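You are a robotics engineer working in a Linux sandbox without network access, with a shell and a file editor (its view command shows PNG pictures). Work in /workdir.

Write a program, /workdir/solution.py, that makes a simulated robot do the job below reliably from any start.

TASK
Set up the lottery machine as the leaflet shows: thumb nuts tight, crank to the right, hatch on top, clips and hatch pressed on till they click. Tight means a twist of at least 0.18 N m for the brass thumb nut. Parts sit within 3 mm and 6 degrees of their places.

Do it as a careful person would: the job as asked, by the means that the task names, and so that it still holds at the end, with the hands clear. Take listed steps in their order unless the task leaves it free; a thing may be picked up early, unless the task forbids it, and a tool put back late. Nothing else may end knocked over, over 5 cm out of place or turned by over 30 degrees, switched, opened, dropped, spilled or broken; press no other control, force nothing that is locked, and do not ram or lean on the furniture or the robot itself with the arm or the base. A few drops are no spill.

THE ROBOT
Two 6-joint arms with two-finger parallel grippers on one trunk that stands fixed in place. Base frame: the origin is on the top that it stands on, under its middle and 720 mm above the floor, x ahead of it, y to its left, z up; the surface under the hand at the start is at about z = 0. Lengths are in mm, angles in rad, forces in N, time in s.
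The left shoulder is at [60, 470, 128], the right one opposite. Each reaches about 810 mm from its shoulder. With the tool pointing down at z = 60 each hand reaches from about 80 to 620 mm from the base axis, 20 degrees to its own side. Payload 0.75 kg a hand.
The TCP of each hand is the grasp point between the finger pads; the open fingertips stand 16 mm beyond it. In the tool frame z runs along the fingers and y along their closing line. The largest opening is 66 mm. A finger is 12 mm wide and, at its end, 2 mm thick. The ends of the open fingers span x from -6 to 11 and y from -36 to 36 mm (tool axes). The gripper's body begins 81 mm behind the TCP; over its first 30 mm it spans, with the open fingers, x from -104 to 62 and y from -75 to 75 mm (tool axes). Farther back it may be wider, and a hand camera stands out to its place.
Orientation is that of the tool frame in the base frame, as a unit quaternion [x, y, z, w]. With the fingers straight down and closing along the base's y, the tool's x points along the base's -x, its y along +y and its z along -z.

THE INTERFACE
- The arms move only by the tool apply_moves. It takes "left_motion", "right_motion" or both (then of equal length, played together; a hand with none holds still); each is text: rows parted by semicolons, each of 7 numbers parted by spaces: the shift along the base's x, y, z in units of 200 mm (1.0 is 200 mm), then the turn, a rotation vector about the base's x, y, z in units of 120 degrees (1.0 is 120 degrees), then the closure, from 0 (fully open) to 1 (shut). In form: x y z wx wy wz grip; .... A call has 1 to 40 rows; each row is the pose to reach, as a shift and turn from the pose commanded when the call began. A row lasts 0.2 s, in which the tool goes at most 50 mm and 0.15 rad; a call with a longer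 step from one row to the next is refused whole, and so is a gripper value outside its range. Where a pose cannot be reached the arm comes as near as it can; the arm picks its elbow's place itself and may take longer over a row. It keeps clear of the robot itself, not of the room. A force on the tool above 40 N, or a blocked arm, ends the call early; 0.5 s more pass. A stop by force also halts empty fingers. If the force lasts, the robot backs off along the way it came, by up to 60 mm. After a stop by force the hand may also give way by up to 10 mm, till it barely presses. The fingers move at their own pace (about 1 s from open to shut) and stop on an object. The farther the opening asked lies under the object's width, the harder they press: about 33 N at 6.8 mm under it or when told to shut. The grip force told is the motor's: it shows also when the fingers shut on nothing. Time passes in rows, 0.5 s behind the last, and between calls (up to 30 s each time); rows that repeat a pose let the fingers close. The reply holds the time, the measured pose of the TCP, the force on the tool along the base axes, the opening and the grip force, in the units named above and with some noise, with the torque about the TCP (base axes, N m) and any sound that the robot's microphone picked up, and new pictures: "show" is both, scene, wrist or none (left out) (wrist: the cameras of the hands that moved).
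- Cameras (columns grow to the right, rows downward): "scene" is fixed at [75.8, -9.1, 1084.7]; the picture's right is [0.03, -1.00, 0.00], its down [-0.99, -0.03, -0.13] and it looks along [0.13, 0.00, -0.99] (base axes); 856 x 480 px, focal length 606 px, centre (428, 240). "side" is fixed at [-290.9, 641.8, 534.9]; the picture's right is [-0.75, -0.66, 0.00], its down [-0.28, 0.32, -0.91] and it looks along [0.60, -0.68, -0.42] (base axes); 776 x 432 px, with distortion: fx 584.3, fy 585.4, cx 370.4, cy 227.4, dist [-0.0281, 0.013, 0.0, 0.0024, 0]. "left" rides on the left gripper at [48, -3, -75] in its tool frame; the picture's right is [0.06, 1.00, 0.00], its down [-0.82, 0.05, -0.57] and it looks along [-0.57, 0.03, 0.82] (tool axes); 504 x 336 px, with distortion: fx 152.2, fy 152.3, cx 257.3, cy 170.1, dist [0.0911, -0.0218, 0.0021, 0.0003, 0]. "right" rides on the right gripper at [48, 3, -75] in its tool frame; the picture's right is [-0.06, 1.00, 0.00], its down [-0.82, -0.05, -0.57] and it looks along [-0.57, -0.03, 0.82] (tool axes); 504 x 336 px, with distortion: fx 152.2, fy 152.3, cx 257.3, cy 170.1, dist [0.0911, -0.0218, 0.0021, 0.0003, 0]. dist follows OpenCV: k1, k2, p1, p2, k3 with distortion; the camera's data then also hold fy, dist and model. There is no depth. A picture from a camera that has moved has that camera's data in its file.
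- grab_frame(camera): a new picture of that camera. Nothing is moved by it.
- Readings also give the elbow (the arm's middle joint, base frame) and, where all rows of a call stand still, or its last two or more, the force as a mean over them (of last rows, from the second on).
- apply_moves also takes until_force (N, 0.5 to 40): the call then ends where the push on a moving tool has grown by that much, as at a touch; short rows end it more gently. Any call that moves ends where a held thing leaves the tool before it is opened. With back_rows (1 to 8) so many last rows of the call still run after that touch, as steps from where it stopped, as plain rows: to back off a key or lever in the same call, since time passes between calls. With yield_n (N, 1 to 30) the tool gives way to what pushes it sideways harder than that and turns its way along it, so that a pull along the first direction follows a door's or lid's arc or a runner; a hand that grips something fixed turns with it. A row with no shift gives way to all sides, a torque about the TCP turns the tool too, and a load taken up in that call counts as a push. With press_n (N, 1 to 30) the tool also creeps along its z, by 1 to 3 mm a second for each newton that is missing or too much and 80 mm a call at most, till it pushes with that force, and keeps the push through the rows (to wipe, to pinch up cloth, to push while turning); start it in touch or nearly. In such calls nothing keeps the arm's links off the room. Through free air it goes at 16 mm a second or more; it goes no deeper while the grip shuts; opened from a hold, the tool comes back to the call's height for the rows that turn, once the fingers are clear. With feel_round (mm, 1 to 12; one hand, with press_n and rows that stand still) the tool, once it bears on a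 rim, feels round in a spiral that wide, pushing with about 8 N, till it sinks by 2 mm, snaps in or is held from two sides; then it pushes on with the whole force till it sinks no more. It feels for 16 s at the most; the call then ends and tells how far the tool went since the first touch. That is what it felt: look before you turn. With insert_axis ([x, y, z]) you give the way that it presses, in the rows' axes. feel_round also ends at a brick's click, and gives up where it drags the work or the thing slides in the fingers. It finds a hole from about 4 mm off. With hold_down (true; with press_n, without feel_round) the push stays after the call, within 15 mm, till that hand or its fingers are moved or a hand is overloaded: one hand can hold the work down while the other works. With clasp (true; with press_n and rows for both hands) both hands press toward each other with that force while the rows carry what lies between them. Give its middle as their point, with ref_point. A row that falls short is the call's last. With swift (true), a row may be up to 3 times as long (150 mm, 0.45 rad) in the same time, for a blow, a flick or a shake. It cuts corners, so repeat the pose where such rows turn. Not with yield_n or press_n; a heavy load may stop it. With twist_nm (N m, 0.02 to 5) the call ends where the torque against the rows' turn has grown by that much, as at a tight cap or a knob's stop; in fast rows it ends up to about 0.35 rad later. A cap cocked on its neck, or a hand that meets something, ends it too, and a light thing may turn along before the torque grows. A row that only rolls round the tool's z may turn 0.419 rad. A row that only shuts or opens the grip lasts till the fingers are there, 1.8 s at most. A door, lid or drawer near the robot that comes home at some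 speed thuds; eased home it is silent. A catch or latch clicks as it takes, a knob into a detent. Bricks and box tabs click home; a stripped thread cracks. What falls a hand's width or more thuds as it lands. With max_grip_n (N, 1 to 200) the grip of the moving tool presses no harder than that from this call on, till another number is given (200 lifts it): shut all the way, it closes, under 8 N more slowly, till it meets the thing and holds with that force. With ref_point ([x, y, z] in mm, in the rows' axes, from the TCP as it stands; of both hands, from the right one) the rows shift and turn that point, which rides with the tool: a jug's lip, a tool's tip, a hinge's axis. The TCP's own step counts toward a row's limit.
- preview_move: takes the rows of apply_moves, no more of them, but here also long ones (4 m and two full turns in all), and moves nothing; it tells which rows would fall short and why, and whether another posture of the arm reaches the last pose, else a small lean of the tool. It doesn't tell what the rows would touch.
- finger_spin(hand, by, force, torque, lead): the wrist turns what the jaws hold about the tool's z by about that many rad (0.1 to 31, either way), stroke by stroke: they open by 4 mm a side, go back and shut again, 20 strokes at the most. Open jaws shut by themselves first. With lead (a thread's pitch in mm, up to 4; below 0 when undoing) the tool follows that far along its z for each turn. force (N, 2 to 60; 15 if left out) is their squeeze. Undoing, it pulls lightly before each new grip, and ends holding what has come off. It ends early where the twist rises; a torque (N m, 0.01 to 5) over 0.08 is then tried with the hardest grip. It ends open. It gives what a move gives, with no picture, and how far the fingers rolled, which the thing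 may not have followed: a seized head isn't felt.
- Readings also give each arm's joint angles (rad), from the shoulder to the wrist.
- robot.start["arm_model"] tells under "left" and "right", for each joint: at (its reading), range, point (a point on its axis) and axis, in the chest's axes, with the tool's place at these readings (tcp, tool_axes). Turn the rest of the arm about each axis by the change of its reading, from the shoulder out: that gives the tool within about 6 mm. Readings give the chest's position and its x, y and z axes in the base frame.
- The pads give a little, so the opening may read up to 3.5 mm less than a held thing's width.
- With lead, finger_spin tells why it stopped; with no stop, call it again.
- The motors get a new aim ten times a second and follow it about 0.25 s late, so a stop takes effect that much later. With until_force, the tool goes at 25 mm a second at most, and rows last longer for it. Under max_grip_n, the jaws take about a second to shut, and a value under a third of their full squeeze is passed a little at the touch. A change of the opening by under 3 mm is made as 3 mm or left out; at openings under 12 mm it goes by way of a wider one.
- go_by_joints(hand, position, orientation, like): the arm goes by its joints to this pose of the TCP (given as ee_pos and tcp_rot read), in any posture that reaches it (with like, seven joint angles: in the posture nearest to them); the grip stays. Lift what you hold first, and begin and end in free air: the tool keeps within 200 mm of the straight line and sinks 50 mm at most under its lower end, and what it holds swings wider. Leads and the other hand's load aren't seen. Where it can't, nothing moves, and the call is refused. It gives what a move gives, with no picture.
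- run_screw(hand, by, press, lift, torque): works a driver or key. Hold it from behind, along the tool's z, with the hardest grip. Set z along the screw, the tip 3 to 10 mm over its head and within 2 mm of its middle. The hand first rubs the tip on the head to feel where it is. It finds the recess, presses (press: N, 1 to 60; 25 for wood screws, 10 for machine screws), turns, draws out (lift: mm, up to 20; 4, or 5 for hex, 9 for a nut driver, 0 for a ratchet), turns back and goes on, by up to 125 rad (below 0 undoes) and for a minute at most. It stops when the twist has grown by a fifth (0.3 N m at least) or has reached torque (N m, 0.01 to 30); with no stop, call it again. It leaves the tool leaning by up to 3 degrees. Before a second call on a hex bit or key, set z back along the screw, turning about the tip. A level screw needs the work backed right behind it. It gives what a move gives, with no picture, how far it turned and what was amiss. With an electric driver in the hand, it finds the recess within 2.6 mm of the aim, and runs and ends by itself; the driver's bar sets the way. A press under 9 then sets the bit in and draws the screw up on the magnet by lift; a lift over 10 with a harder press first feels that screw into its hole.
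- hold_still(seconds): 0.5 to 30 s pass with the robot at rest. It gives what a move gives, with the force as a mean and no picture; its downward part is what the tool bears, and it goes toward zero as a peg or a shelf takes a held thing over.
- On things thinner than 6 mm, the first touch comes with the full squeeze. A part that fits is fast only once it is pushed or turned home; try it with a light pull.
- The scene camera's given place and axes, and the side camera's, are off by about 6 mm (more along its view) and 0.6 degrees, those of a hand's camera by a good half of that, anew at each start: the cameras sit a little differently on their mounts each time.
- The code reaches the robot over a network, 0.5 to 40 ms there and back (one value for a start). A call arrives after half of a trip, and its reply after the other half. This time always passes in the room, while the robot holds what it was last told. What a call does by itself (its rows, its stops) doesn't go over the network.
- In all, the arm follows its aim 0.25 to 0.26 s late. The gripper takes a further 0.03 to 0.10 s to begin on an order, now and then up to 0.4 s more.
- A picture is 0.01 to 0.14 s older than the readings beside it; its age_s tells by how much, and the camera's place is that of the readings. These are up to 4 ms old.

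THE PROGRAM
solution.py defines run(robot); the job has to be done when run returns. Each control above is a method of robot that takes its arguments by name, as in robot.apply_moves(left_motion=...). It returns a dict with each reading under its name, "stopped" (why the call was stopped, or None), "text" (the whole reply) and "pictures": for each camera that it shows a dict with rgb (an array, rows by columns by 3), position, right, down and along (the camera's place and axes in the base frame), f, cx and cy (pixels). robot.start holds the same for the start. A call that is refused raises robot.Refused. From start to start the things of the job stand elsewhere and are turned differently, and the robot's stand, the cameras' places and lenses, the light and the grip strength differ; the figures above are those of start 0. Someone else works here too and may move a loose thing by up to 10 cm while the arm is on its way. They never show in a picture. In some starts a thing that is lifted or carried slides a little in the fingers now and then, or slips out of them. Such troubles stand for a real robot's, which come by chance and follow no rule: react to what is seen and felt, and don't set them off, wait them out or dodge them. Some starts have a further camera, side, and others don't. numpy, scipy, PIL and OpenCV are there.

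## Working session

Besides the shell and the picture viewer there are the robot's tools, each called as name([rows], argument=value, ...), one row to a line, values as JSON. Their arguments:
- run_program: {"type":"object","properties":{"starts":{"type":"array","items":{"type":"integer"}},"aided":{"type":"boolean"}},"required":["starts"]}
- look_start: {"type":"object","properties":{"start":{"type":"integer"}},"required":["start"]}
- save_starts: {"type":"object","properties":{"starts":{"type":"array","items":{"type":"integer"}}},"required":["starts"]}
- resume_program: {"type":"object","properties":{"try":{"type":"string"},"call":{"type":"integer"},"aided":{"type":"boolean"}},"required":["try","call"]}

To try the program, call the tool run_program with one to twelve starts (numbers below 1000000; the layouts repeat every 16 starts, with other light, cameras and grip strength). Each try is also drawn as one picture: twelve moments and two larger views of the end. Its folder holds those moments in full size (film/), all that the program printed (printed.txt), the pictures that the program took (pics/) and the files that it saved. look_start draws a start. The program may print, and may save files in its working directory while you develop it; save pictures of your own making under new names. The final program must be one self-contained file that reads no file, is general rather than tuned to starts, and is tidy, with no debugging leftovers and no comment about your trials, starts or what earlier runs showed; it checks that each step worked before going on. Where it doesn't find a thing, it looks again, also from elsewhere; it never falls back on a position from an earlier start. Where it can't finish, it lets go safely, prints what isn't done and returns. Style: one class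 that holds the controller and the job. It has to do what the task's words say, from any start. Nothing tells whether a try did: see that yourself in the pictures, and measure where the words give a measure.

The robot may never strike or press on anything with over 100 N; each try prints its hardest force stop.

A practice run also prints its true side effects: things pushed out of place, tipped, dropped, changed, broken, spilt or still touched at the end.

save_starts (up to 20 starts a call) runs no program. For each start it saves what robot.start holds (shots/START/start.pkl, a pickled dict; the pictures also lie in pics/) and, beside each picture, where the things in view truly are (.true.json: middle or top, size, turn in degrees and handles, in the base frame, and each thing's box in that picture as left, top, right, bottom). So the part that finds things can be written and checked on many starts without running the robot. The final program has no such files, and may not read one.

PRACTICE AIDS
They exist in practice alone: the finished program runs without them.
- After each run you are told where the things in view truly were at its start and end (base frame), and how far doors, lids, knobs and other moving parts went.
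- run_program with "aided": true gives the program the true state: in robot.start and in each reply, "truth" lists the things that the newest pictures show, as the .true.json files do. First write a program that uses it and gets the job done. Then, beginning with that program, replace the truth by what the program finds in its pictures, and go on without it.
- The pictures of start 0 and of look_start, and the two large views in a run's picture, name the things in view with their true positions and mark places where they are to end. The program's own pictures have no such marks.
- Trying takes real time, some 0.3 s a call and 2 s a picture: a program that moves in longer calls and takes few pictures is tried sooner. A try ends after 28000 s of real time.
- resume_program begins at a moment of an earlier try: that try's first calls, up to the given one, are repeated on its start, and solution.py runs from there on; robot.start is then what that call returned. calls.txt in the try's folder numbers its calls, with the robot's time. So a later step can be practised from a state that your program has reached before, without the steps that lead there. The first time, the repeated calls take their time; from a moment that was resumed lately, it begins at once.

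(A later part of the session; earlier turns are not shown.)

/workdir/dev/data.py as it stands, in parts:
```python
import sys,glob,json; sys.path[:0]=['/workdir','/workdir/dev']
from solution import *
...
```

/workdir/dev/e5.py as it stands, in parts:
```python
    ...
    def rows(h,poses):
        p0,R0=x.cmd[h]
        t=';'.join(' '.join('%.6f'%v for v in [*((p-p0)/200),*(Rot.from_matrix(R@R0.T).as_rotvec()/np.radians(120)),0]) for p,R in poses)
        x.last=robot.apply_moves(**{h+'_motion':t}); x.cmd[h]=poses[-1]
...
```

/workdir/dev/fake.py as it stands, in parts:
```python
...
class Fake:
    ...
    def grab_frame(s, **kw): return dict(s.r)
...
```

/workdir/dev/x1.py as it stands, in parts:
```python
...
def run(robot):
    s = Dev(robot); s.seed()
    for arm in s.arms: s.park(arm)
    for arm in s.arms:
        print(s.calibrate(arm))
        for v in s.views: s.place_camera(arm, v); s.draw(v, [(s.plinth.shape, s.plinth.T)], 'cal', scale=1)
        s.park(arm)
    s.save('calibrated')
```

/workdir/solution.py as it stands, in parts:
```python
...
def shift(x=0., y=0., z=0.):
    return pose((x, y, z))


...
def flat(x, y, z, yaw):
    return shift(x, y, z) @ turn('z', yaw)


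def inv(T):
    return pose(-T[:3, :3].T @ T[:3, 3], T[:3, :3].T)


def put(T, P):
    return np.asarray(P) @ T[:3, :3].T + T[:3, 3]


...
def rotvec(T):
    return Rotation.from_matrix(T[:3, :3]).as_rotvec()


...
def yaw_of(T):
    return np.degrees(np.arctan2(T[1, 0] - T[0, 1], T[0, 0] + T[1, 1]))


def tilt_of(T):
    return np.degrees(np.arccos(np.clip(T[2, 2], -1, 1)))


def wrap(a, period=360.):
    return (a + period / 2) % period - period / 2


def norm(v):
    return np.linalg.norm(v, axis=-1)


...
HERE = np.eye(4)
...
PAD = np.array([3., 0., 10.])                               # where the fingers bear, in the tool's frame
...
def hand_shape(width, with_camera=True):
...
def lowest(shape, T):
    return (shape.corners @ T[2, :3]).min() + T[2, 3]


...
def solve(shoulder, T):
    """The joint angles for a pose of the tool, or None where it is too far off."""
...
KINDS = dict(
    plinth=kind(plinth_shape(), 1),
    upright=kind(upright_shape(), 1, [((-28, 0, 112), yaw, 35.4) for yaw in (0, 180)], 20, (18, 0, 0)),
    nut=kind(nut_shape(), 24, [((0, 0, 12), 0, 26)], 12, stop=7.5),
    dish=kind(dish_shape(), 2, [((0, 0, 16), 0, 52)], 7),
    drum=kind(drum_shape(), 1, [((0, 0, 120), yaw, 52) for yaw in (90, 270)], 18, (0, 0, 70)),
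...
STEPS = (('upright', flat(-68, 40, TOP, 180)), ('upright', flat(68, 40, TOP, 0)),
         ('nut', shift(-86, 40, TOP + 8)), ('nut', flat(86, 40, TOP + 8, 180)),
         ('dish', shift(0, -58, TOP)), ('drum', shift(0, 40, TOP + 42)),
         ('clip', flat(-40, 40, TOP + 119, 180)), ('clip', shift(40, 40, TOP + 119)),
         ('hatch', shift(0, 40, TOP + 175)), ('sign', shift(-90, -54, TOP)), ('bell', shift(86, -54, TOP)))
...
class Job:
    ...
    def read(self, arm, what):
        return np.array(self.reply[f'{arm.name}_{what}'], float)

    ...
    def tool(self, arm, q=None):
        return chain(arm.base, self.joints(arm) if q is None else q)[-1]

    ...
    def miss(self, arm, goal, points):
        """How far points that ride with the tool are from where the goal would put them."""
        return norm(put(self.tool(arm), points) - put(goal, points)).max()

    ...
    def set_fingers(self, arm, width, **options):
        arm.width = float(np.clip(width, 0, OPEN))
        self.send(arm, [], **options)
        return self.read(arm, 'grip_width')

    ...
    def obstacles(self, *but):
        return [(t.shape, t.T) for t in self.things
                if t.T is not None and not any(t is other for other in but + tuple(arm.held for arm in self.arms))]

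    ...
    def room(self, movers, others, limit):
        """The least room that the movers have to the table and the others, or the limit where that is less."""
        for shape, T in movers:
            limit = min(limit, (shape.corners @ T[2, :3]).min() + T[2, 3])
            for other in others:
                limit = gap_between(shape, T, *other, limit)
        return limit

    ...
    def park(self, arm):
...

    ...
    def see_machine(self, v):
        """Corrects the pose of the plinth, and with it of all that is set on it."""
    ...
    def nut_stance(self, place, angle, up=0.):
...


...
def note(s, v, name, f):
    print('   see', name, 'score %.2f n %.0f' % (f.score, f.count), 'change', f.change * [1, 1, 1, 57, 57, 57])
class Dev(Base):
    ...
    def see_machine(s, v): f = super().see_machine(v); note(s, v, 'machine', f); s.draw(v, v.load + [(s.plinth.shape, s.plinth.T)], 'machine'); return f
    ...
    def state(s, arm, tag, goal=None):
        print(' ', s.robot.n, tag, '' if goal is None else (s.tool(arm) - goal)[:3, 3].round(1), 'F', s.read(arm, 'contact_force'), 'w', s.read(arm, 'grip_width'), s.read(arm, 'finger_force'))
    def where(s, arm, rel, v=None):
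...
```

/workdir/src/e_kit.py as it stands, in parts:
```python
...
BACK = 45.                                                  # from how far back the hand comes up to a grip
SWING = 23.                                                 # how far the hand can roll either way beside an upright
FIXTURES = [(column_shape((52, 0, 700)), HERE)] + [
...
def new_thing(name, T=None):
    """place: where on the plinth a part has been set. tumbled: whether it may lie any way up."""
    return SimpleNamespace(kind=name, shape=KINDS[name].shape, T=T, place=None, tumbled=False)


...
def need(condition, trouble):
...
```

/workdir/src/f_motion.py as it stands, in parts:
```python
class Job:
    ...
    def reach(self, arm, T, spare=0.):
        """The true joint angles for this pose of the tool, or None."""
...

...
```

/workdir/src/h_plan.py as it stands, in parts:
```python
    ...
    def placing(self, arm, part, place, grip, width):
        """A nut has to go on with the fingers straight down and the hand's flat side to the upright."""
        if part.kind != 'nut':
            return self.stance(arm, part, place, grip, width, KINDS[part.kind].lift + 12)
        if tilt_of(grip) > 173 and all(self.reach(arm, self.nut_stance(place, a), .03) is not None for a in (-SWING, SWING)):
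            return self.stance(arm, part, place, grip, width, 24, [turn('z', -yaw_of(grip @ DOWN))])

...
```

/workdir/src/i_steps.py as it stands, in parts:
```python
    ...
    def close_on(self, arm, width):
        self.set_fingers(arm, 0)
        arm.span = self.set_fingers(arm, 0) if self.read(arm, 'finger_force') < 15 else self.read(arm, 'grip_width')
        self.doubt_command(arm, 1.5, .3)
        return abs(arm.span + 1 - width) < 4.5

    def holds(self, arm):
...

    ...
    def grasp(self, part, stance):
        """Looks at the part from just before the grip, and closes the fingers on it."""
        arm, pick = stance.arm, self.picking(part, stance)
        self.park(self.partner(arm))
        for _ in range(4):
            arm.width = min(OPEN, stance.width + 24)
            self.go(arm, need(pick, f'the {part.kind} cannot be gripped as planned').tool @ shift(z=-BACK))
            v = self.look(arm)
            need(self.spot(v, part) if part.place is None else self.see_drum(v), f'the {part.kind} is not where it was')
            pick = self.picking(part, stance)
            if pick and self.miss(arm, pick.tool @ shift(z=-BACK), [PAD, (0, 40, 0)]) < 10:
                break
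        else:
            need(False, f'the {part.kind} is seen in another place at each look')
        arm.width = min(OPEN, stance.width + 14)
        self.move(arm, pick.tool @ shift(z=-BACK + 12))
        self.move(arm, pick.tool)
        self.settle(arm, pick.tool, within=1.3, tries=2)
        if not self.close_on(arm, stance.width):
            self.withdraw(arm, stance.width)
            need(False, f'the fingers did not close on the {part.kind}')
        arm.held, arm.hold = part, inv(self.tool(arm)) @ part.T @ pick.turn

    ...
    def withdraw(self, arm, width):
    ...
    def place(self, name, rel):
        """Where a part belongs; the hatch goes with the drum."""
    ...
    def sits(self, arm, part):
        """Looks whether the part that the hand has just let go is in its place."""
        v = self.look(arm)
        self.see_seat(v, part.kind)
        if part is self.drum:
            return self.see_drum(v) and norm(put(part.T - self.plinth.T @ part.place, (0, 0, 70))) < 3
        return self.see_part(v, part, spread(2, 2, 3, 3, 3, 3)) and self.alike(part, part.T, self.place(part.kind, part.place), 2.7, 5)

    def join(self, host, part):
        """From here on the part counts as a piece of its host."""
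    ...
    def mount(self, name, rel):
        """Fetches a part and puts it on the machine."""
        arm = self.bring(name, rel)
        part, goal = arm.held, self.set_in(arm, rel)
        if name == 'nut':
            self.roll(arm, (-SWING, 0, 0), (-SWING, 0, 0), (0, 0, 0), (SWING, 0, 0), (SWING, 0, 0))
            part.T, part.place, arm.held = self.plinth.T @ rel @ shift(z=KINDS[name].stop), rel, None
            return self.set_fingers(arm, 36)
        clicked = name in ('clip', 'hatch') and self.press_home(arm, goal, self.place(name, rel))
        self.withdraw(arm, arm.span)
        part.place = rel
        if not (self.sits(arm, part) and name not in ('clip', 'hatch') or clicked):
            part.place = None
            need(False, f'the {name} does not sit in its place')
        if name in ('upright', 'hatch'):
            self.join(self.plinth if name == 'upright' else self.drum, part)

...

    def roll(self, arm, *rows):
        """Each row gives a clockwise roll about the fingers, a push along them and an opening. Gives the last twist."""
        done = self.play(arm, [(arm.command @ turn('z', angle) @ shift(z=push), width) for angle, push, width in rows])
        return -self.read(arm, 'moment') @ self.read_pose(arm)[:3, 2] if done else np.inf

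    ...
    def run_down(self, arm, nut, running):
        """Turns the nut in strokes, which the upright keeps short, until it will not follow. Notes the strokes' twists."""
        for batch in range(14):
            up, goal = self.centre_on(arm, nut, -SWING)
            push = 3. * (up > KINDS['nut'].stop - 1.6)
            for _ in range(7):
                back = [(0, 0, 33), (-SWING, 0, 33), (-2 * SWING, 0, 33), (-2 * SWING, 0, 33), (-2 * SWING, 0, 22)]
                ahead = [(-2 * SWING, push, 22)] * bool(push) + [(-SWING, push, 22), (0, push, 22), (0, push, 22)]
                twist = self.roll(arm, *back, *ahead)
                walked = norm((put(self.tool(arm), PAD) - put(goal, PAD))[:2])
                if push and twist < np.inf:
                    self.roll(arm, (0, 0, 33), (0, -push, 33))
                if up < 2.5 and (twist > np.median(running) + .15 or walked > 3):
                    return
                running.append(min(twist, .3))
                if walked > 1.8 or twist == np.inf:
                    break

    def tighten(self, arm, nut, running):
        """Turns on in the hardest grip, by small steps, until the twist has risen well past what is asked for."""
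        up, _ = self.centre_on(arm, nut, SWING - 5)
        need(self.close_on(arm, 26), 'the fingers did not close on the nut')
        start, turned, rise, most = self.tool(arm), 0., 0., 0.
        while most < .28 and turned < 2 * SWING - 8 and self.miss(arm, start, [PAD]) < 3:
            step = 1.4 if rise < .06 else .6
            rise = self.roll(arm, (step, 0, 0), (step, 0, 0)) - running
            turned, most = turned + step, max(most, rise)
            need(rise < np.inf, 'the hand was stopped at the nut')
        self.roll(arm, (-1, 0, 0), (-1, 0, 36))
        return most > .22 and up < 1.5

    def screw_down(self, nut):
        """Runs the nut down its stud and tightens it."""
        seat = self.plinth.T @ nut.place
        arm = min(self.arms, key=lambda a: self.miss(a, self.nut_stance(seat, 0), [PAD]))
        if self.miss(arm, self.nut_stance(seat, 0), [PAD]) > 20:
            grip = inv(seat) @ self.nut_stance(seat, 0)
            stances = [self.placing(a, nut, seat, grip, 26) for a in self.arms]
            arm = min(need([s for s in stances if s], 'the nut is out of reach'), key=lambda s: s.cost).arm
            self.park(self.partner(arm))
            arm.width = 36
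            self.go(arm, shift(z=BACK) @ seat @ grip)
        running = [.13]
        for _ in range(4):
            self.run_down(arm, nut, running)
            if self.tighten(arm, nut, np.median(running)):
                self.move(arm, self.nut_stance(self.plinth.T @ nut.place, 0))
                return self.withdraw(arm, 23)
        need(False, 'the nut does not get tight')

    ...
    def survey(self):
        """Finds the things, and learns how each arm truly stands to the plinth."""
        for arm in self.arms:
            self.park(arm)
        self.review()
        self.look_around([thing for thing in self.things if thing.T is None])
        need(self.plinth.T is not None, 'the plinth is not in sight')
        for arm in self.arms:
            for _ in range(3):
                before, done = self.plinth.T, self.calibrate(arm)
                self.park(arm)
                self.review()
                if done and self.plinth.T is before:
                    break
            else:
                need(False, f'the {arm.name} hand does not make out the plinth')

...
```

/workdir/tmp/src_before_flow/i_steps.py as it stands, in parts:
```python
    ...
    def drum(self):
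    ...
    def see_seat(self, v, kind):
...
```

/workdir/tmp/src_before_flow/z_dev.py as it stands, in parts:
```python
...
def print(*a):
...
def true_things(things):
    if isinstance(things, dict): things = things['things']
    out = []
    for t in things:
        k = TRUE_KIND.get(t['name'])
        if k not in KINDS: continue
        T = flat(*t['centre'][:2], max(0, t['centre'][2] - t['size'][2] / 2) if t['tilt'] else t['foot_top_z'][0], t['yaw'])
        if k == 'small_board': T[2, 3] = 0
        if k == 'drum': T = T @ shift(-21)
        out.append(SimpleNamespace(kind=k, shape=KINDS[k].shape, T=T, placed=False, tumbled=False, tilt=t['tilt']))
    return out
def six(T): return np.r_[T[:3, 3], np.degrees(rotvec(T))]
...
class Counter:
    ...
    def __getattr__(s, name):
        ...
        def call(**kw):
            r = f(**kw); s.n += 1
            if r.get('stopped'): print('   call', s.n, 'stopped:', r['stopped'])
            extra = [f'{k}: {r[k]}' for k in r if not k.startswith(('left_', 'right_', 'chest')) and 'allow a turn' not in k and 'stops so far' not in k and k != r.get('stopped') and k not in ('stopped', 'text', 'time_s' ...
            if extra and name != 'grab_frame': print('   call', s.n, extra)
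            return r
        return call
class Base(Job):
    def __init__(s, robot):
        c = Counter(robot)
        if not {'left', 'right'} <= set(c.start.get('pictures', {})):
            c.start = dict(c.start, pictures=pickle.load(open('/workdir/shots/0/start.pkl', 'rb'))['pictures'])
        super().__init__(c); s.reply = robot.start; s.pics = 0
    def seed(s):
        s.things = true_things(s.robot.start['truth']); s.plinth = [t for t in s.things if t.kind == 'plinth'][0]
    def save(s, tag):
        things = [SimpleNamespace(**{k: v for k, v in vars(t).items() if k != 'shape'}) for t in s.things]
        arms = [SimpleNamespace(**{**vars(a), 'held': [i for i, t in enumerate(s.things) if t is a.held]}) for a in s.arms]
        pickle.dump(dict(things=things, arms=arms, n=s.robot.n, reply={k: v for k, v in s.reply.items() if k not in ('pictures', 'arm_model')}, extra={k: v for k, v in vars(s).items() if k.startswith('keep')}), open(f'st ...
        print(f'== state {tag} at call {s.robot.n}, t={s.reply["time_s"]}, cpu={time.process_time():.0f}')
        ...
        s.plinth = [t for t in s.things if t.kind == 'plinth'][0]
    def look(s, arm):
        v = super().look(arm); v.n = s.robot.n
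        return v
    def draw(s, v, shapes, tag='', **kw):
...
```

```bash
cd /workdir; python3 - <<'E'
def sub(f,a,b,n=1):
    s=open(f).read(); assert a in s,(f,a); open(f,'w').write(s.replace(a,b,n))
def cut(f,a,b,new):
    s=open(f).read(); i=s.index(a); j=s.index(b,i) if b else len(s); open(f,'w').write(s[:i]+new+s[j:])
sub('src/i_steps.py',"""        v = self.look(arm)
        self.see_seat(v, part.kind)
        if part is self.drum:
            return""","""        v = self.look(arm)
        self.see_machine(v)
        if part.kind in ('drum', 'hatch') and not self.see_drum(v):
            return False
        if part is self.drum:
            return""")
sub('src/i_steps.py',"return self.see_drum(v) and norm(put(part.T","return norm(put(part.T")
cut('src/i_steps.py',"        for arm in self.arms:\n            part = arm.held\n","            self.park(arm)\n        seen","""        for arm in self.arms:
            part = arm.held
            self.set_fingers(arm, 0 if part else max(arm.width, self.read(arm, 'grip_width') + 10))
            if part and part.place is not None:
                self.withdraw(arm, arm.span)
            elif part and not self.holds(arm):
                T = self.tool(arm) @ arm.hold
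                part.T, part.tumbled, arm.held = shift(z=-lowest(part.shape, T)) @ T, True, None
""")
sub('src/z_dev.py',"placed=False","place=None")
cut('src/z_dev.py',"    def seed(s):","    def look(s","""    def bind(s):
        s.plinth, s.drum = ([t for t in s.things if t.kind == k][0] for k in ('plinth', 'drum'))
    def seed(s):
        s.things = true_things(s.robot.start['truth']); s.bind()
    def save(s, tag):
        def strip(t): return SimpleNamespace(**{**vars(t), 'shape': None if t.shape is KINDS[t.kind].shape else t.shape, 'place': None if t.place is None else [k for k, (_, r) in enumerate(STEPS) if r is t.place][0]})
        arms = [SimpleNamespace(**{**vars(a), 'held': [i for i, t in enumerate(s.things) if t is a.held]}) for a in s.arms]
        pickle.dump(dict(things=[strip(t) for t in s.things], arms=arms, n=s.robot.n, spots=s.spots, rng=s.rng, done=getattr(s, 'done', 0)), open(f'state_{s.robot.n}.pkl', 'wb'))
        print(f'== {tag} at call {s.robot.n}, t={s.reply["time_s"]}, cpu={time.process_time():.0f}')
    def load(s, path):
        d = pickle.load(open(path, 'rb')); s.things, s.arms, s.robot.n, s.spots, s.rng, s.done = d['things'], d['arms'], d['n'], d['spots'], d['rng'], d['done']
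        for t in s.things: t.shape = t.shape or KINDS[t.kind].shape; t.place = None if t.place is None else STEPS[t.place][1]
        for a in s.arms: a.held = s.things[a.held[0]] if a.held else None
        s.bind()
""")
sub('src/z_dev.py',"            if extra and name != 'grab_frame': print('   call', s.n, extra)","            if extra and name != 'grab_frame': print('   call', s.n, extra)\n            if 'truth' in r and r.get('pictures'): s.truth = r['truth']")
E
cat > dev/x4.py <<'E'
def note(s, name, f):
    print('   see', name, 'score %.2f n %.0f' % (f.score, f.count), 'change', (f.change * [1, 1, 1, 57, 57, 57]).round(1))
class Dev(Base):
    done = 0; skip = 0; last = 99
    def look(s, arm):
        v = super().look(arm); s.v = v
        pickle.dump(dict(picture=s.reply['pictures'][arm.name], T=v.T, tool=v.tool, width=v.width, truth=s.reply.get('truth'), held=arm.held and (arm.held.kind, arm.hold), things=[(t.kind, t.T) for t in s.things]), open(f'v_{v.n:04d}.pkl', 'wb'))
        return v
    def overview(s):
        v = super().overview(); v.n = s.robot.n
        return v
    def true(s, *names):
        return [(t['name'][-7:], t['centre'], t['yaw'], t['tilt']) for t in getattr(s.robot.__dict__.get('truth', None), 'copy', list)() if any(n in t['name'] for n in names)]
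    def best_fit(s, v, thing, T, *a):
        f = super().best_fit(v, thing, T, *a); note(s, '%d %s%s' % (v.n, thing.kind, '*' * any(thing is a.held for a in s.arms)), f)
        return f
    def spot(s, v, thing, *a):
        before = thing.T; q = super().spot(v, thing, *a)
        if v.size[0] == 504 or thing.T is not before or not q:
            print('   spot', v.n, thing.kind, 'q %.2f' % q, '' if thing.T is None else six(thing.T).round() if before is None else 'by %s' % np.r_[put(thing.T - before, thing.shape.centroid), six(thing.T @ inv(before))[3:]].round(1))
        return q
    def calibrate(s, arm):
        r = super().calibrate(arm); print('calibrated', arm.name, r, np.degrees(arm.zero).round(1), (arm.base - arm.shoulder).round(1)); return r
    def plan(s, parts, place):
        t = time.process_time(); part, p, final = super().plan(parts, place)
        print('  plan', part.kind, six(part.T).round(), p.arm.name, 'lean %.0f cost %.1f' % (180 - tilt_of(p.tool), p.cost), 'final' if final else 'STOPOVER %s' % six(p.tool @ inv(p.grip)).round(), '%.1fs' % (time.process_time() - t)); return part, p, final
    def height(s, arm, place):
        h = super().height(arm, place); T = inv(place) @ s.tool(arm) @ arm.hold; key = KINDS[arm.held.kind].key
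        print('   down', s.robot.n, (put(T, key) - key).round(1), 'F', s.read(arm, 'contact_force'), 'w', s.read(arm, 'grip_width')); return h
    def press_home(s, arm, goal, place):
        n = s.robot.n; r = super().press_home(arm, goal, place); print('  pressed', r, 'steps', s.robot.n - n - 1); s.height(arm, place); return r
    def sits(s, arm, part):
        r = super().sits(arm, part); D = inv(s.place(part.kind, part.place)) @ part.T; D = min((D @ A for A in KINDS[part.kind].alike), key=lambda D: norm(rotvec(D)))
        print('  SITS' if r else '  SITS NOT', part.kind, six(D).round(1), s.true('drum', part.kind))
        s.draw(s.v, [(s.plinth.shape, s.plinth.T), (part.shape, part.T)], part.kind); return r
    def see_drum(s, v):
        r = super().see_drum(v); print('   drum tilt %.1f' % six(inv(s.plinth.T) @ s.drum.T)[3], s.true('red')); return r
    def centre_on(s, arm, nut, angle):
        up, goal = super().centre_on(arm, nut, angle); s.goal = goal
        print('  nut', s.robot.n, 'up %.1f' % up, 'miss %.1f' % s.miss(arm, goal, [PAD]), [t[1:3] for t in s.true('nut') if norm(np.array(t[1][:2]) - goal[:2, 3]) < 50]); return up, goal
    def roll(s, arm, *rows):
        t = super().roll(arm, *rows)
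        print('     roll', s.robot.n, rows[0][0], 'twist %.2f' % t, (put(s.tool(arm), PAD) - put(getattr(s, 'goal', HERE), PAD)).round(1), 'w', s.read(arm, 'grip_width'), s.read(arm, 'finger_force')); return t
    def tighten(s, arm, nut, running):
        r = super().tighten(arm, nut, running); print('  TIGHT' if r else '  not tight', 'running %.2f' % running); return r
    def recover(s, name):
        print('  RECOVER', name, s.robot.n); super().recover(name); print('  recovered', s.robot.n, s.true(name))
    def persist(s, name, work):
        s.skip += 1
        if s.skip <= s.done or s.skip > s.last: return True
        r = super().persist(name, work); s.done += 1; s.save(name + (' done' if r else ' FAILED')); return r
    def report(s):
        truth = s.robot.grab_frame(camera='scene').get('truth')
        if not truth: return
        P = [flat(*t['centre'][:2], 0, t['yaw']) for t in truth if 'plinth' in t['name']][0]
        print('END', ' '.join('%s%s y%d t%d' % (t['name'].split()[-1], put(inv(P), t['centre']).round().astype(int), wrap(t['yaw'] - yaw_of(P)), t['tilt']) for t in truth if not any(w in t['name'] for w in ('plinth', 'board', 'leaflet'))))
E
cat > dev/r.py <<'E'
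def run(robot):
    s = Dev(robot); s.run(); s.report()
E
./mk dev/x4.py dev/r.py
cat > dev/p1.py <<'E'
import sys; sys.path[:0]=['/workdir','/workdir/dev']
from fake import Fake
from solution import *
from builtins import print
for st in map(int,sys.argv[1:]):
    r=Fake(st); s=Base(r); s.seed(); out=[]
    for arm in s.arms: s.park(arm)
    for kind,rel in STEPS:
        for k in range(3):
            t0=time.time(); place=s.place(kind,rel)
            parts=sorted([t for t in s.things if t.kind==kind and t.place is None],key=lambda t:norm((t.T-place)[:3,3]))
            try: part,p,final=s.plan(parts,place)
            except RuntimeError as e: out.append('!!'+str(e)); part=parts[0]; break
            out.append('%s:%s%.0f/%.1f%s%s'%(kind[:3],p.arm.name[0],180-tilt_of(p.tool),p.cost,'' if final else ' VIA%s'%six(p.tool@inv(p.grip)).round(),' %.0fs'%(time.time()-t0) if time.time()-t0>3 else ''))
            if kind!='sign': s.spots.append((part.shape.radius,(*put(part.T,part.shape.centroid)[:2],lowest(part.shape,part.T))))
            if final: break
            part.T=p.tool@inv(p.grip)
        part.T,part.place=place,rel
        if kind=='upright': s.join(s.plinth,part)
    print(st,' '.join(out),flush=True)
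E
cd tmp; (python3 ../dev/p1.py 0 1 2 3 4 5 6 7 > d_a.txt 2>&1 & python3 ../dev/p1.py 8 9 10 11 12 13 14 15 > d_b.txt 2>&1; wait); cat d_a.txt d_b.txt
```

```text
0 upr:l20/1.0 upr:r0/0.2 nut:l0/2.5 nut:r0/2.5 dis:r10/2.3 dru:l50/6.0 cli:l20/1.6 cli:r20/1.0 hat:l30/2.3 sig:r20/1.4 bel:l30/2.4
1 upr:l20/1.0 upr:r0/0.2 nut:l0/2.5 nut:r0/2.5 dis:r10/2.3 dru:l60/6.3 cli:l20/1.6 cli:r10/1.1 hat:l30/2.4 sig:r20/1.4 bel:l40/2.7
2 upr:l20/1.0 upr:r0/0.2 nut:l0/2.5 nut:r0/2.5 dis:r10/2.3 dru:l50/7.3 cli:l20/1.5 cli:r20/1.0 hat:l30/2.3 sig:r20/1.4 bel:l40/2.7
3 upr:l20/1.1 upr:r0/0.2 nut:l0/2.5 nut:r0/2.5 dis:r10/2.3 dru:l50/5.4 cli:l20/1.7 cli:r20/1.0 hat:l30/2.0 sig:r20/1.4 bel:l30/1.1
4 upr:l20/1.0 upr:r0/0.2 nut:l0/2.5 nut:r0/2.5 dis:r10/2.3 dru:l50/6.2 cli:l20/1.6 cli:r20/1.0 hat:l30/2.4 sig:r20/1.4 bel:l40/2.3
5 upr:l20/0.9 upr:r0/0.2 nut:l0/2.5 nut:r0/2.5 dis:r10/2.3 dru:l60/5.5 cli:l20/1.0 cli:r10/1.1 hat:l30/2.1 sig:r20/1.4 bel:l40/2.0
6 upr:r20/0.8 upr:r0/0.2 !!there is no way to bring the nut to its place nut:r0/2.5 dis:r10/2.3 dru:l10/0.5 VIA[ 381.   20.    8.   -0.    0. -160.] dru:r20/2.4 cli:r10/1.1 cli:r10/1.1 hat:r20/1.0 sig:r20/1.4 bel:r50/3.2
7 upr:l0/0.2 upr:r10/0.5 nut:l0/2.5 nut:r0/2.5 dis:r0/3.1 dru:l10/2.6 cli:l10/1.1 cli:r10/1.4 hat:l20/1.0 sig:r30/2.3 bel:l10/0.5
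8 upr:l20/1.0 upr:r0/0.2 nut:l0/2.5 nut:r0/2.5 dis:r10/2.3 dru:l60/6.0 cli:l20/1.6 cli:r20/1.0 hat:l30/2.4 sig:r20/1.4 bel:l40/2.7
9 upr:l20/0.9 upr:r0/0.2 nut:l0/2.5 nut:r0/2.5 dis:r10/2.3 dru:l50/7.4 cli:l20/1.0 cli:r20/1.0 hat:l30/2.0 sig:r20/1.4 bel:l40/2.8
10 upr:l10/0.4 upr:r10/0.4 nut:l0/2.5 nut:r0/2.5 dis:r10/2.6 dru:l30/4.1 cli:l10/1.1 cli:r10/1.1 hat:l20/1.3 sig:r30/1.5 bel:l20/0.7
11 upr:l20/0.9 upr:r0/0.2 nut:l0/2.5 nut:r0/2.5 dis:r10/2.3 dru:l50/5.5 cli:l20/1.0 cli:r10/1.1 hat:l30/2.0 sig:r20/1.4 bel:l30/1.5
12 upr:l20/0.9 upr:r0/0.2 nut:l0/2.5 nut:r0/2.5 dis:r10/2.3 dru:l50/5.9 cli:l20/1.0 cli:r20/1.0 hat:l30/2.1 sig:r20/1.4 bel:l40/2.0
13 upr:l20/0.9 upr:r0/0.2 nut:l0/2.5 nut:r0/2.5 dis:r10/2.3 dru:l50/6.0 cli:l20/1.0 cli:r20/1.0 hat:l30/1.9 sig:r20/1.4 bel:l40/2.2
14 upr:r0/0.3 upr:r40/1.9 nut:r0/2.5 nut:r20/1.5 VIA[ 380. -259.    8.    0.    0.   45.] nut:r0/2.5 dis:r10/2.4 dru:l50/5.5 cli:r20/1.0 cli:r40/2.3 hat:l50/3.1 sig:r20/1.4 bel:l10/0.5
15 upr:r20/0.8 upr:r0/0.2 nut:r0/2.5 nut:r0/2.5 dis:r10/2.3 dru:l10/0.5 VIA[ 381.   20.    8.   -0.    0. -160.] dru:r20/2.5 cli:r20/1.1 cli:r40/2.8 hat:r30/1.5 sig:r20/1.4 bel:r50/3.1
```

```bash
cd /workdir/tmp; cat > t.py <<'E'
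import sys; sys.path[:0]=['/workdir','/workdir/dev']
from fake import Fake
from solution import *
from builtins import print
for st in (6,15,14,7,0):
  s=Base(Fake(st)); s.seed(); print(st,six(s.plinth.T))
  for kind,rel in STEPS[:2]:
    part=[t for t in s.things if t.kind==kind][0]; part.place=rel; s.join(s.plinth,part)
  for k in (2,3):
    place=s.plinth.T@STEPS[k][1]
    for arm in s.arms:
        print(k,arm.name,[None if (q:=solve(arm.base,s.nut_stance(place,a))) is None else q.round(2)[[2,4,5]] for a in (-23,0,23)],'room',[round(s.room([(hand_shape(34),s.nut_stance(place,a))],s.obstacles(),9),1) for a in (-26,-23,0,23,26)],
         'flipped',[round(s.room([(hand_shape(34),s.nut_stance(place,180+a))],s.obstacles(),9),1) for a in (-30,-23,-15,0,15,23,30)])
E
python3 t.py
```

```text
6 [ 283. -159.    0.   -0.   -0.  -95.]
2 left [None, None, None] room [np.float64(-1.5), np.float64(-0.1), np.float64(5.6), np.float64(-0.1), np.float64(-1.5)] flipped [np.float64(-6.3), np.float64(-8.9), np.float64(-8.6), np.float64(-7.5), np.float64(-8.6), np.float64(-8.9), np.float64(-6.3)]
2 right [array([1.25, 1.19, 3.03]), array([1.25, 1.19, 2.62]), array([1.25, 1.2 , 2.22])] room [np.float64(-1.5), np.float64(-0.1), np.float64(5.6), np.float64(-0.1), np.float64(-1.5)] flipped [np.float64(-6.3), np.float64(-8.9), np.float64(-8.6), np.float64(-7.5), np.float64(-8.6), np.float64(-8.9), np.float64(-6.3)]
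3 left [None, None, None] room [np.float64(-1.5), np.float64(-0.1), np.float64(5.6), np.float64(-0.1), np.float64(-1.5)] flipped [np.float64(-6.3), np.float64(-8.9), np.float64(-8.6), np.float64(-7.5), np.float64(-8.6), np.float64(-8.9), np.float64(-6.3)]
3 right [array([ 1.86,  0.98, -0.37]), array([ 1.86,  0.98, -0.77]), array([ 1.87,  0.97, -1.17])] room [np.float64(-1.5), np.float64(-0.1), np.float64(5.6), np.float64(-0.1), np.float64(-1.5)] flipped [np.float64(-6.3), np.float64(-8.9), np.float64(-8.6), np.float64(-7.5), np.float64(-8.6), np.float64(-8.9), np.float64(-6.3)]
15 [ 278. -169.    0.    0.    0.  -82.]
2 left [None, None, None] room [np.float64(-1.5), np.float64(-0.1), np.float64(5.6), np.float64(-0.1), np.float64(-1.5)] flipped [np.float64(-6.3), np.float64(-8.9), np.float64(-8.6), np.float64(-7.5), np.float64(-8.6), np.float64(-8.9), np.float64(-6.3)]
2 right [array([1.33, 1.16, 2.84]), array([1.33, 1.16, 2.44]), array([1.32, 1.16, 2.04])] room [np.float64(-1.5), np.float64(-0.1), np.float64(5.6), np.float64(-0.1), np.float64(-1.5)] flipped [np.float64(-6.3), np.float64(-8.9), np.float64(-8.6), np.float64(-7.5), np.float64(-8.6), np.float64(-8.9), np.float64(-6.3)]
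3 left [None, None, None] room [np.float64(-1.5), np.float64(-0.1), np.float64(5.6), np.float64(-0.1), np.float64(-1.5)] flipped [np.float64(-6.3), np.float64(-8.9), np.float64(-8.6), np.float64(-7.5), np.float64(-8.6), np.float64(-8.9), np.float64(-6.3)]
3 right [array([ 1.82,  0.99, -0.62]), array([ 1.82,  0.99, -1.02]), array([ 1.83,  0.99, -1.42])] room [np.float64(-1.5), np.float64(-0.1), np.float64(5.6), np.float64(-0.1), np.float64(-1.5)] flipped [np.float64(-6.3), np.float64(-8.9), np.float64(-8.6), np.float64(-7.5), np.float64(-8.6), np.float64(-8.9), np.float64(-6.3)]
14 [ 258. -105.    0.    0.    0.  179.]
2 left [None, None, None] room [np.float64(-1.5), np.float64(-0.1), np.float64(5.6), np.float64(-0.1), np.float64(-1.5)] flipped [np.float64(-6.3), np.float64(-8.9), np.float64(-8.6), np.float64(-7.5), np.float64(-8.6), np.float64(-8.9), np.float64(-6.3)]
2 right [array([ 1.48,  1.1 , -1.87]), array([ 1.48,  1.1 , -2.27]), array([ 1.49,  1.1 , -2.67])] room [np.float64(-1.5), np.float64(-0.1), np.float64(5.6), np.float64(-0.1), np.float64(-1.5)] flipped [np.float64(-6.3), np.float64(-8.9), np.float64(-8.6), np.float64(-7.5), np.float64(-8.6), np.float64(-8.9), np.float64(-6.3)]
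3 left [None, None, None] room [np.float64(-1.5), np.float64(-0.1), np.float64(5.6), np.float64(-0.1), np.float64(-1.5)] flipped [np.float64(-6.3), np.float64(-8.9), np.float64(-8.6), np.float64(-7.5), np.float64(-8.6), np.float64(-8.9), np.float64(-6.3)]
3 right [array([1.84, 0.98, 1.66]), array([1.84, 0.98, 1.26]), array([1.84, 0.98, 0.85])] room [np.float64(-1.5), np.float64(-0.1), np.float64(5.6), np.float64(-0.1), np.float64(-1.5)] flipped [np.float64(-6.3), np.float64(-8.9), np.float64(-8.6), np.float64(-7.5), np.float64(-8.6), np.float64(-8.9), np.float64(-6.3)]
7 [271.  43.   0.  -0.  -0. -96.]
2 left [array([1.47, 1.11, 1.15]), array([1.46, 1.11, 0.75]), array([1.46, 1.11, 0.35])] room [np.float64(-1.5), np.float64(-0.1), np.float64(5.6), np.float64(-0.1), np.float64(-1.5)] flipped [np.float64(-6.3), np.float64(-8.9), np.float64(-8.6), np.float64(-7.5), np.float64(-8.6), np.float64(-8.9), np.float64(-6.3)]
2 right [None, None, None] room [np.float64(-1.5), np.float64(-0.1), np.float64(5.6), np.float64(-0.1), np.float64(-1.5)] flipped [np.float64(-6.3), np.float64(-8.9), np.float64(-8.6), np.float64(-7.5), np.float64(-8.6), np.float64(-8.9), np.float64(-6.3)]
3 left [array([ 0.55,  1.51, -2.2 ]), array([ 0.56,  1.5 , -2.6 ]), array([ 0.56,  1.5 , -3.  ])] room [np.float64(-1.5), np.float64(-0.1), np.float64(5.6), np.float64(-0.1), np.float64(-1.5)] flipped [np.float64(-6.3), np.float64(-8.9), np.float64(-8.6), np.float64(-7.5), np.float64(-8.6), np.float64(-8.9), np.float64(-6.3)]
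3 right [array([ 1.17,  1.23, -0.01]), array([ 1.18,  1.22, -0.41]), array([ 1.18,  1.22, -0.81])] room [np.float64(-1.5), np.float64(-0.1), np.float64(5.6), np.float64(-0.1), np.float64(-1.5)] flipped [np.float64(-6.3), np.float64(-8.9), np.float64(-8.6), np.float64(-7.5), np.float64(-8.6), np.float64(-8.9), np.float64(-6.3)]
0 [291. -60.   0.  -0.  -0. -93.]
2 left [array([0.94, 1.33, 1.  ]), array([0.94, 1.33, 0.6 ]), array([0.94, 1.33, 0.2 ])] room [np.float64(-1.5), np.float64(-0.1), np.float64(5.6), np.float64(-0.1), np.float64(-1.5)] flipped [np.float64(-6.3), np.float64(-8.9), np.float64(-8.6), np.float64(-7.5), np.float64(-8.6), np.float64(-8.9), np.float64(-6.3)]
2 right [array([0.62, 1.48, 3.09]), array([0.61, 1.48, 2.68]), array([0.61, 1.48, 2.28])] room [np.float64(-1.5), np.float64(-0.1), np.float64(5.6), np.float64(-0.1), np.float64(-1.5)] flipped [np.float64(-6.3), np.float64(-8.9), np.float64(-8.6), np.float64(-7.5), np.float64(-8.6), np.float64(-8.9), np.float64(-6.3)]
3 left [None, None, None] room [np.float64(-1.5), np.float64(-0.1), np.float64(5.6), np.float64(-0.1), np.float64(-1.5)] flipped [np.float64(-6.3), np.float64(-8.9), np.float64(-8.6), np.float64(-7.5), np.float64(-8.6), np.float64(-8.9), np.float64(-6.3)]
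3 right [array([ 1.53,  1.08, -0.24]), array([ 1.53,  1.08, -0.64]), array([ 1.53,  1.08, -1.04])] room [np.float64(-1.5), np.float64(-0.1), np.float64(5.6), np.float64(-0.1), np.float64(-1.5)] flipped [np.float64(-6.3), np.float64(-8.9), np.float64(-8.6), np.float64(-7.5), np.float64(-8.6), np.float64(-8.9), np.float64(-6.3)]
```

```bash
cd /workdir; python3 - <<'E'
import pickle
print([j['range'] for j in pickle.load(open('shots/0/start.pkl','rb'))['arm_model']['left']['joints']])
def sub(f,a,b,n=1):
    s=open(f).read(); assert a in s,(f,a); open(f,'w').write(s.replace(a,b,n))
sub('src/e_kit.py',"SWING = 23. ","SWING = 22  ")
sub('src/h_plan.py',"if tilt_of(grip) > 173 and all(self.reach(arm, self.nut_stance(place, a), .03) is not None for a in (-SWING, SWING)):","if tilt_of(grip) > 173 and len(self.swing(arm, place)) > 28:")
f='src/i_steps.py'
sub(f,"""            self.roll(arm, (-SWING, 0, 0), (-SWING, 0, 0), (0, 0, 0), (SWING, 0, 0), (SWING, 0, 0))
""","""            angles = self.swing(arm, self.plinth.T @ rel)
            self.roll(arm, *[(-angle, 0, 0) for angle in (angles[-1], angles[-1], 0, angles[0], angles[0])])
""")
sub(f,"return self.set_fingers(arm, 36)","return self.set_fingers(arm, 34)")
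sub(f,"""    def roll(self""","""    def swing(self, arm, seat):
        \"\"\"The angles through which the hand can roll on a nut: the upright limits them, and so may the wrist.\"\"\"
        return [a for a in range(-SWING, SWING + 1) if self.reach(arm, self.nut_stance(seat, a), .03) is not None]

    def roll(self""")
sub(f,"        self.set_fingers(arm, 36)\n        for _ in range(3):","        self.set_fingers(arm, 34)\n        for _ in range(3):")
sub(f,"""        for batch in range(14):
            up, goal = self.centre_on(arm, nut, -SWING)
""","""        for _ in range(20):
            angles = need(self.swing(arm, self.plinth.T @ nut.place), 'the nut is out of reach')
            (up, goal), span = self.centre_on(arm, nut, angles[0]), angles[-1] - angles[0]
""")
sub(f,"""back = [(0, 0, 33), (-SWING, 0, 33), (-2 * SWING, 0, 33), (-2 * SWING, 0, 33), (-2 * SWING, 0, 22)]
                ahead = [(-2 * SWING, push, 22)] * bool(push) + [(-SWING, push, 22), (0, push, 22), (0, push, 22)]""",
"""back = [(0, 0, 33), (-span / 2, 0, 33), (-span, 0, 33), (-span, 0, 33), (-span, 0, 22)]
                ahead = [(-span, push, 22)] * bool(push) + [(-span / 2, push, 22), (0, push, 22), (0, push, 22)]""")
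sub(f,"""        up, _ = self.centre_on(arm, nut, SWING - 5)
""","""        angles = self.swing(arm, self.plinth.T @ nut.place)[2:-4]
        up, _ = self.centre_on(arm, nut, angles[-1])
""")
sub(f,"turned < 2 * SWING - 8","turned < len(angles) - 2")
sub(f,"(-1, 0, 36))","(-1, 0, 34))")
sub(f,"arm.width = 36","arm.width = 34")
E
./mk dev/x4.py dev/r.py; cd tmp; python3 ../dev/p1.py 6
```

```text
6 upr:r20/0.8 upr:r0/0.2 !!there is no way to bring the nut to its place nut:r0/2.5 dis:r10/2.3 dru:l10/0.5 VIA[ 381.   20.    8.   -0.    0. -160.] dru:r20/2.4 cli:r10/1.1 cli:r10/1.1 hat:r20/1.0 sig:r20/1.4 bel:r50/3.2Traceback (most recent call last):
  File "<stdin>", line 2, in <module>
KeyError: 'joints'
```

run_program(starts=[48,49,54], aided=true)

```text
start 48: the program ran to its end; ended at 1364 s after 723 calls; force stops 0; side effects: none; picture: runs/028_start48/film.png
truly, at the start (base frame, mm): lottery plinth middle [291.0, -60.0, 23.0], turned -93.0 degrees; drum upright middle [380.0, 138.0, 71.0], turned 90.0 degrees; drum upright middle [380.0, -278.0, 71.0], turned -90.0 degrees; red lottery drum middle [362.0, 299.0, 78.0], turned -90.0 degrees; green ball dish middle [253.0, -286.0, 19.0], turned -85.0 degrees; prize sign middle [385.0, -400.0, 78.0], turned -90.0 degrees; brass hand bell middle [186.0, 322.0, 51.0], turned 81.0 degrees; brass thumb nut middle [245.0, 120.0, 17.0], turned -90.0 degrees; black axle clip middle [245.0, 180.0, 18.0], turned -90.0 degrees; brass thumb nut middle [185.0, -253.0, 17.0], turned -35.0 degrees; black axle clip middle [200.0, -385.0, 18.0], turned -90.0 degrees; gold drum hatch middle [240.0, 250.0, 22.0], turned -90.0 degrees; large lottery parts board middle [320.0, 255.0, 4.0], turned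 -90.0 degrees; lottery machine leaflet middle [571.0, -92.0, 133.0], turned -94.0 degrees; small lottery parts board middle [295.0, -325.0, 15.0], turned -90.0 degrees
truly, at the end (base frame, mm): lottery plinth middle [291.0, -60.0, 23.0], turned -95.0 degrees; drum upright middle [337.0, 4.0, 85.0], turned 85.0 degrees; drum upright middle [325.0, -130.0, 85.0], turned -95.0 degrees; red lottery drum middle [329.0, -84.0, 134.0], turned -95.0 degrees; green ball dish middle [233.0, -55.0, 33.0], turned -94.0 degrees; prize sign middle [244.0, 34.0, 92.0], turned -95.0 degrees; brass hand bell middle [231.0, -142.0, 69.0], turned -135.0 degrees; brass thumb nut middle [338.0, 23.0, 38.0], turned -146.0 degrees; black axle clip middle [334.0, -24.0, 150.0], turned 85.0 degrees; brass thumb nut middle [323.0, -149.0, 39.0], turned -30.0 degrees; black axle clip middle [327.0, -102.0, 150.0], turned 86.0 degrees; gold drum hatch middle [334.0, -63.0, 210.0], turned 60.0 degrees; small lottery parts board middle [294.0, -325.0, 15.0], turned -90.0 degrees; large lottery parts board middle [320.0, 255.0, 4.0], turned -90.0 degrees

start 49: the program ran to its end; ended at 1274 s after 599 calls; force stops 0; side effects: drum is still touched; picture: runs/028_start49/film.png
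truly, at the start (base frame, mm): lottery plinth middle [292.0, -68.0, 23.0], turned -88.0 degrees; drum upright middle [380.0, 138.0, 71.0], turned 90.0 degrees; drum upright middle [380.0, -278.0, 71.0], turned -90.0 degrees; red lottery drum middle [362.0, 299.0, 78.0], turned -90.0 degrees; green ball dish middle [275.0, -280.0, 19.0], turned -90.0 degrees; prize sign middle [385.0, -400.0, 78.0], turned -90.0 degrees; brass hand bell middle [211.0, 364.0, 55.0], turned 172.0 degrees; brass thumb nut middle [245.0, 120.0, 17.0], turned -90.0 degrees; black axle clip middle [245.0, 180.0, 18.0], turned -90.0 degrees; brass thumb nut middle [184.0, -260.0, 17.0], turned 9.0 degrees; black axle clip middle [127.0, -306.0, 10.0], turned 36.0 degrees; gold drum hatch middle [240.0, 250.0, 22.0], turned -90.0 degrees; lottery machine leaflet middle [567.0, -98.0, 133.0], turned -91.0 degrees; small lottery parts board middle [295.0, -325.0, 15.0], turned -90.0 degrees; large lottery parts board middle [320.0, 255.0, 4.0], turned -90.0 degrees
truly, at the end (base frame, mm): lottery plinth middle [293.0, -69.0, 23.0], turned -88.0 degrees; drum upright middle [331.0, 0.0, 85.0], turned 92.0 degrees; drum upright middle [336.0, -135.0, 85.0], turned -88.0 degrees; red lottery drum middle [377.0, 565.0, 262.0], turned 90.0 degrees; green ball dish middle [235.0, -71.0, 33.0], turned -88.0 degrees; prize sign middle [385.0, -400.0, 78.0], turned -90.0 degrees; brass hand bell middle [211.0, 364.0, 55.0], turned 172.0 degrees; brass thumb nut middle [330.0, 18.0, 39.0], turned -149.0 degrees; black axle clip middle [245.0, 180.0, 18.0], turned -90.0 degrees; brass thumb nut middle [337.0, -154.0, 39.0], turned 6.0 degrees; black axle clip middle [127.0, -306.0, 10.0], turned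 36.0 degrees; gold drum hatch middle [240.0, 250.0, 22.0], turned -90.0 degrees; small lottery parts board middle [295.0, -325.0, 15.0], turned -90.0 degrees; large lottery parts board middle [320.0, 255.0, 4.0], turned -90.0 degrees

start 54: the program ran to its end; ended at 435 s after 351 calls; force stops 0; side effects: none; picture: runs/028_start54/film.png
truly, at the start (base frame, mm): lottery plinth middle [283.0, -159.0, 23.0], turned -95.0 degrees; drum upright middle [380.0, 38.0, 71.0], turned 90.0 degrees; drum upright middle [380.0, -378.0, 71.0], turned -90.0 degrees; red lottery drum middle [362.0, 199.0, 78.0], turned -90.0 degrees; green ball dish middle [277.0, -399.0, 19.0], turned 119.0 degrees; prize sign middle [385.0, -500.0, 78.0], turned -90.0 degrees; brass hand bell middle [147.0, 261.0, 47.0], turned 125.0 degrees; brass thumb nut middle [245.0, 20.0, 17.0], turned -90.0 degrees; black axle clip middle [245.0, 80.0, 18.0], turned -90.0 degrees; brass thumb nut middle [195.0, -395.0, 17.0], turned -90.0 degrees; black axle clip middle [226.0, -496.0, 18.0], turned 79.0 degrees; gold drum hatch middle [227.0, 130.0, 22.0], turned 91.0 degrees; large lottery parts board middle [320.0, 155.0, 4.0], turned -90.0 degrees; lottery machine leaflet middle [573.0, -235.0, 133.0], turned -90.0 degrees; small lottery parts board middle [295.0, -425.0, 15.0], turned -90.0 degrees
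truly, at the end (base frame, mm): lottery plinth middle [283.0, -159.0, 23.0], turned -95.0 degrees; drum upright middle [330.0, -95.0, 85.0], turned 85.0 degrees; drum upright middle [317.0, -230.0, 85.0], turned -95.0 degrees; red lottery drum middle [362.0, 199.0, 78.0], turned -90.0 degrees; green ball dish middle [277.0, -399.0, 19.0], turned 119.0 degrees; prize sign middle [385.0, -500.0, 78.0], turned -90.0 degrees; brass hand bell middle [147.0, 261.0, 47.0], turned 125.0 degrees; brass thumb nut middle [245.0, 20.0, 17.0], turned -90.0 degrees; black axle clip middle [245.0, 80.0, 18.0], turned -90.0 degrees; brass thumb nut middle [195.0, -395.0, 17.0], turned -90.0 degrees; black axle clip middle [226.0, -496.0, 18.0], turned 79.0 degrees; gold drum hatch middle [227.0, 130.0, 22.0], turned 91.0 degrees; small lottery parts board middle [295.0, -425.0, 15.0], turned -90.0 degrees; lottery machine leaflet middle [573.0, -235.0, 133.0], turned -90.0 degrees
```

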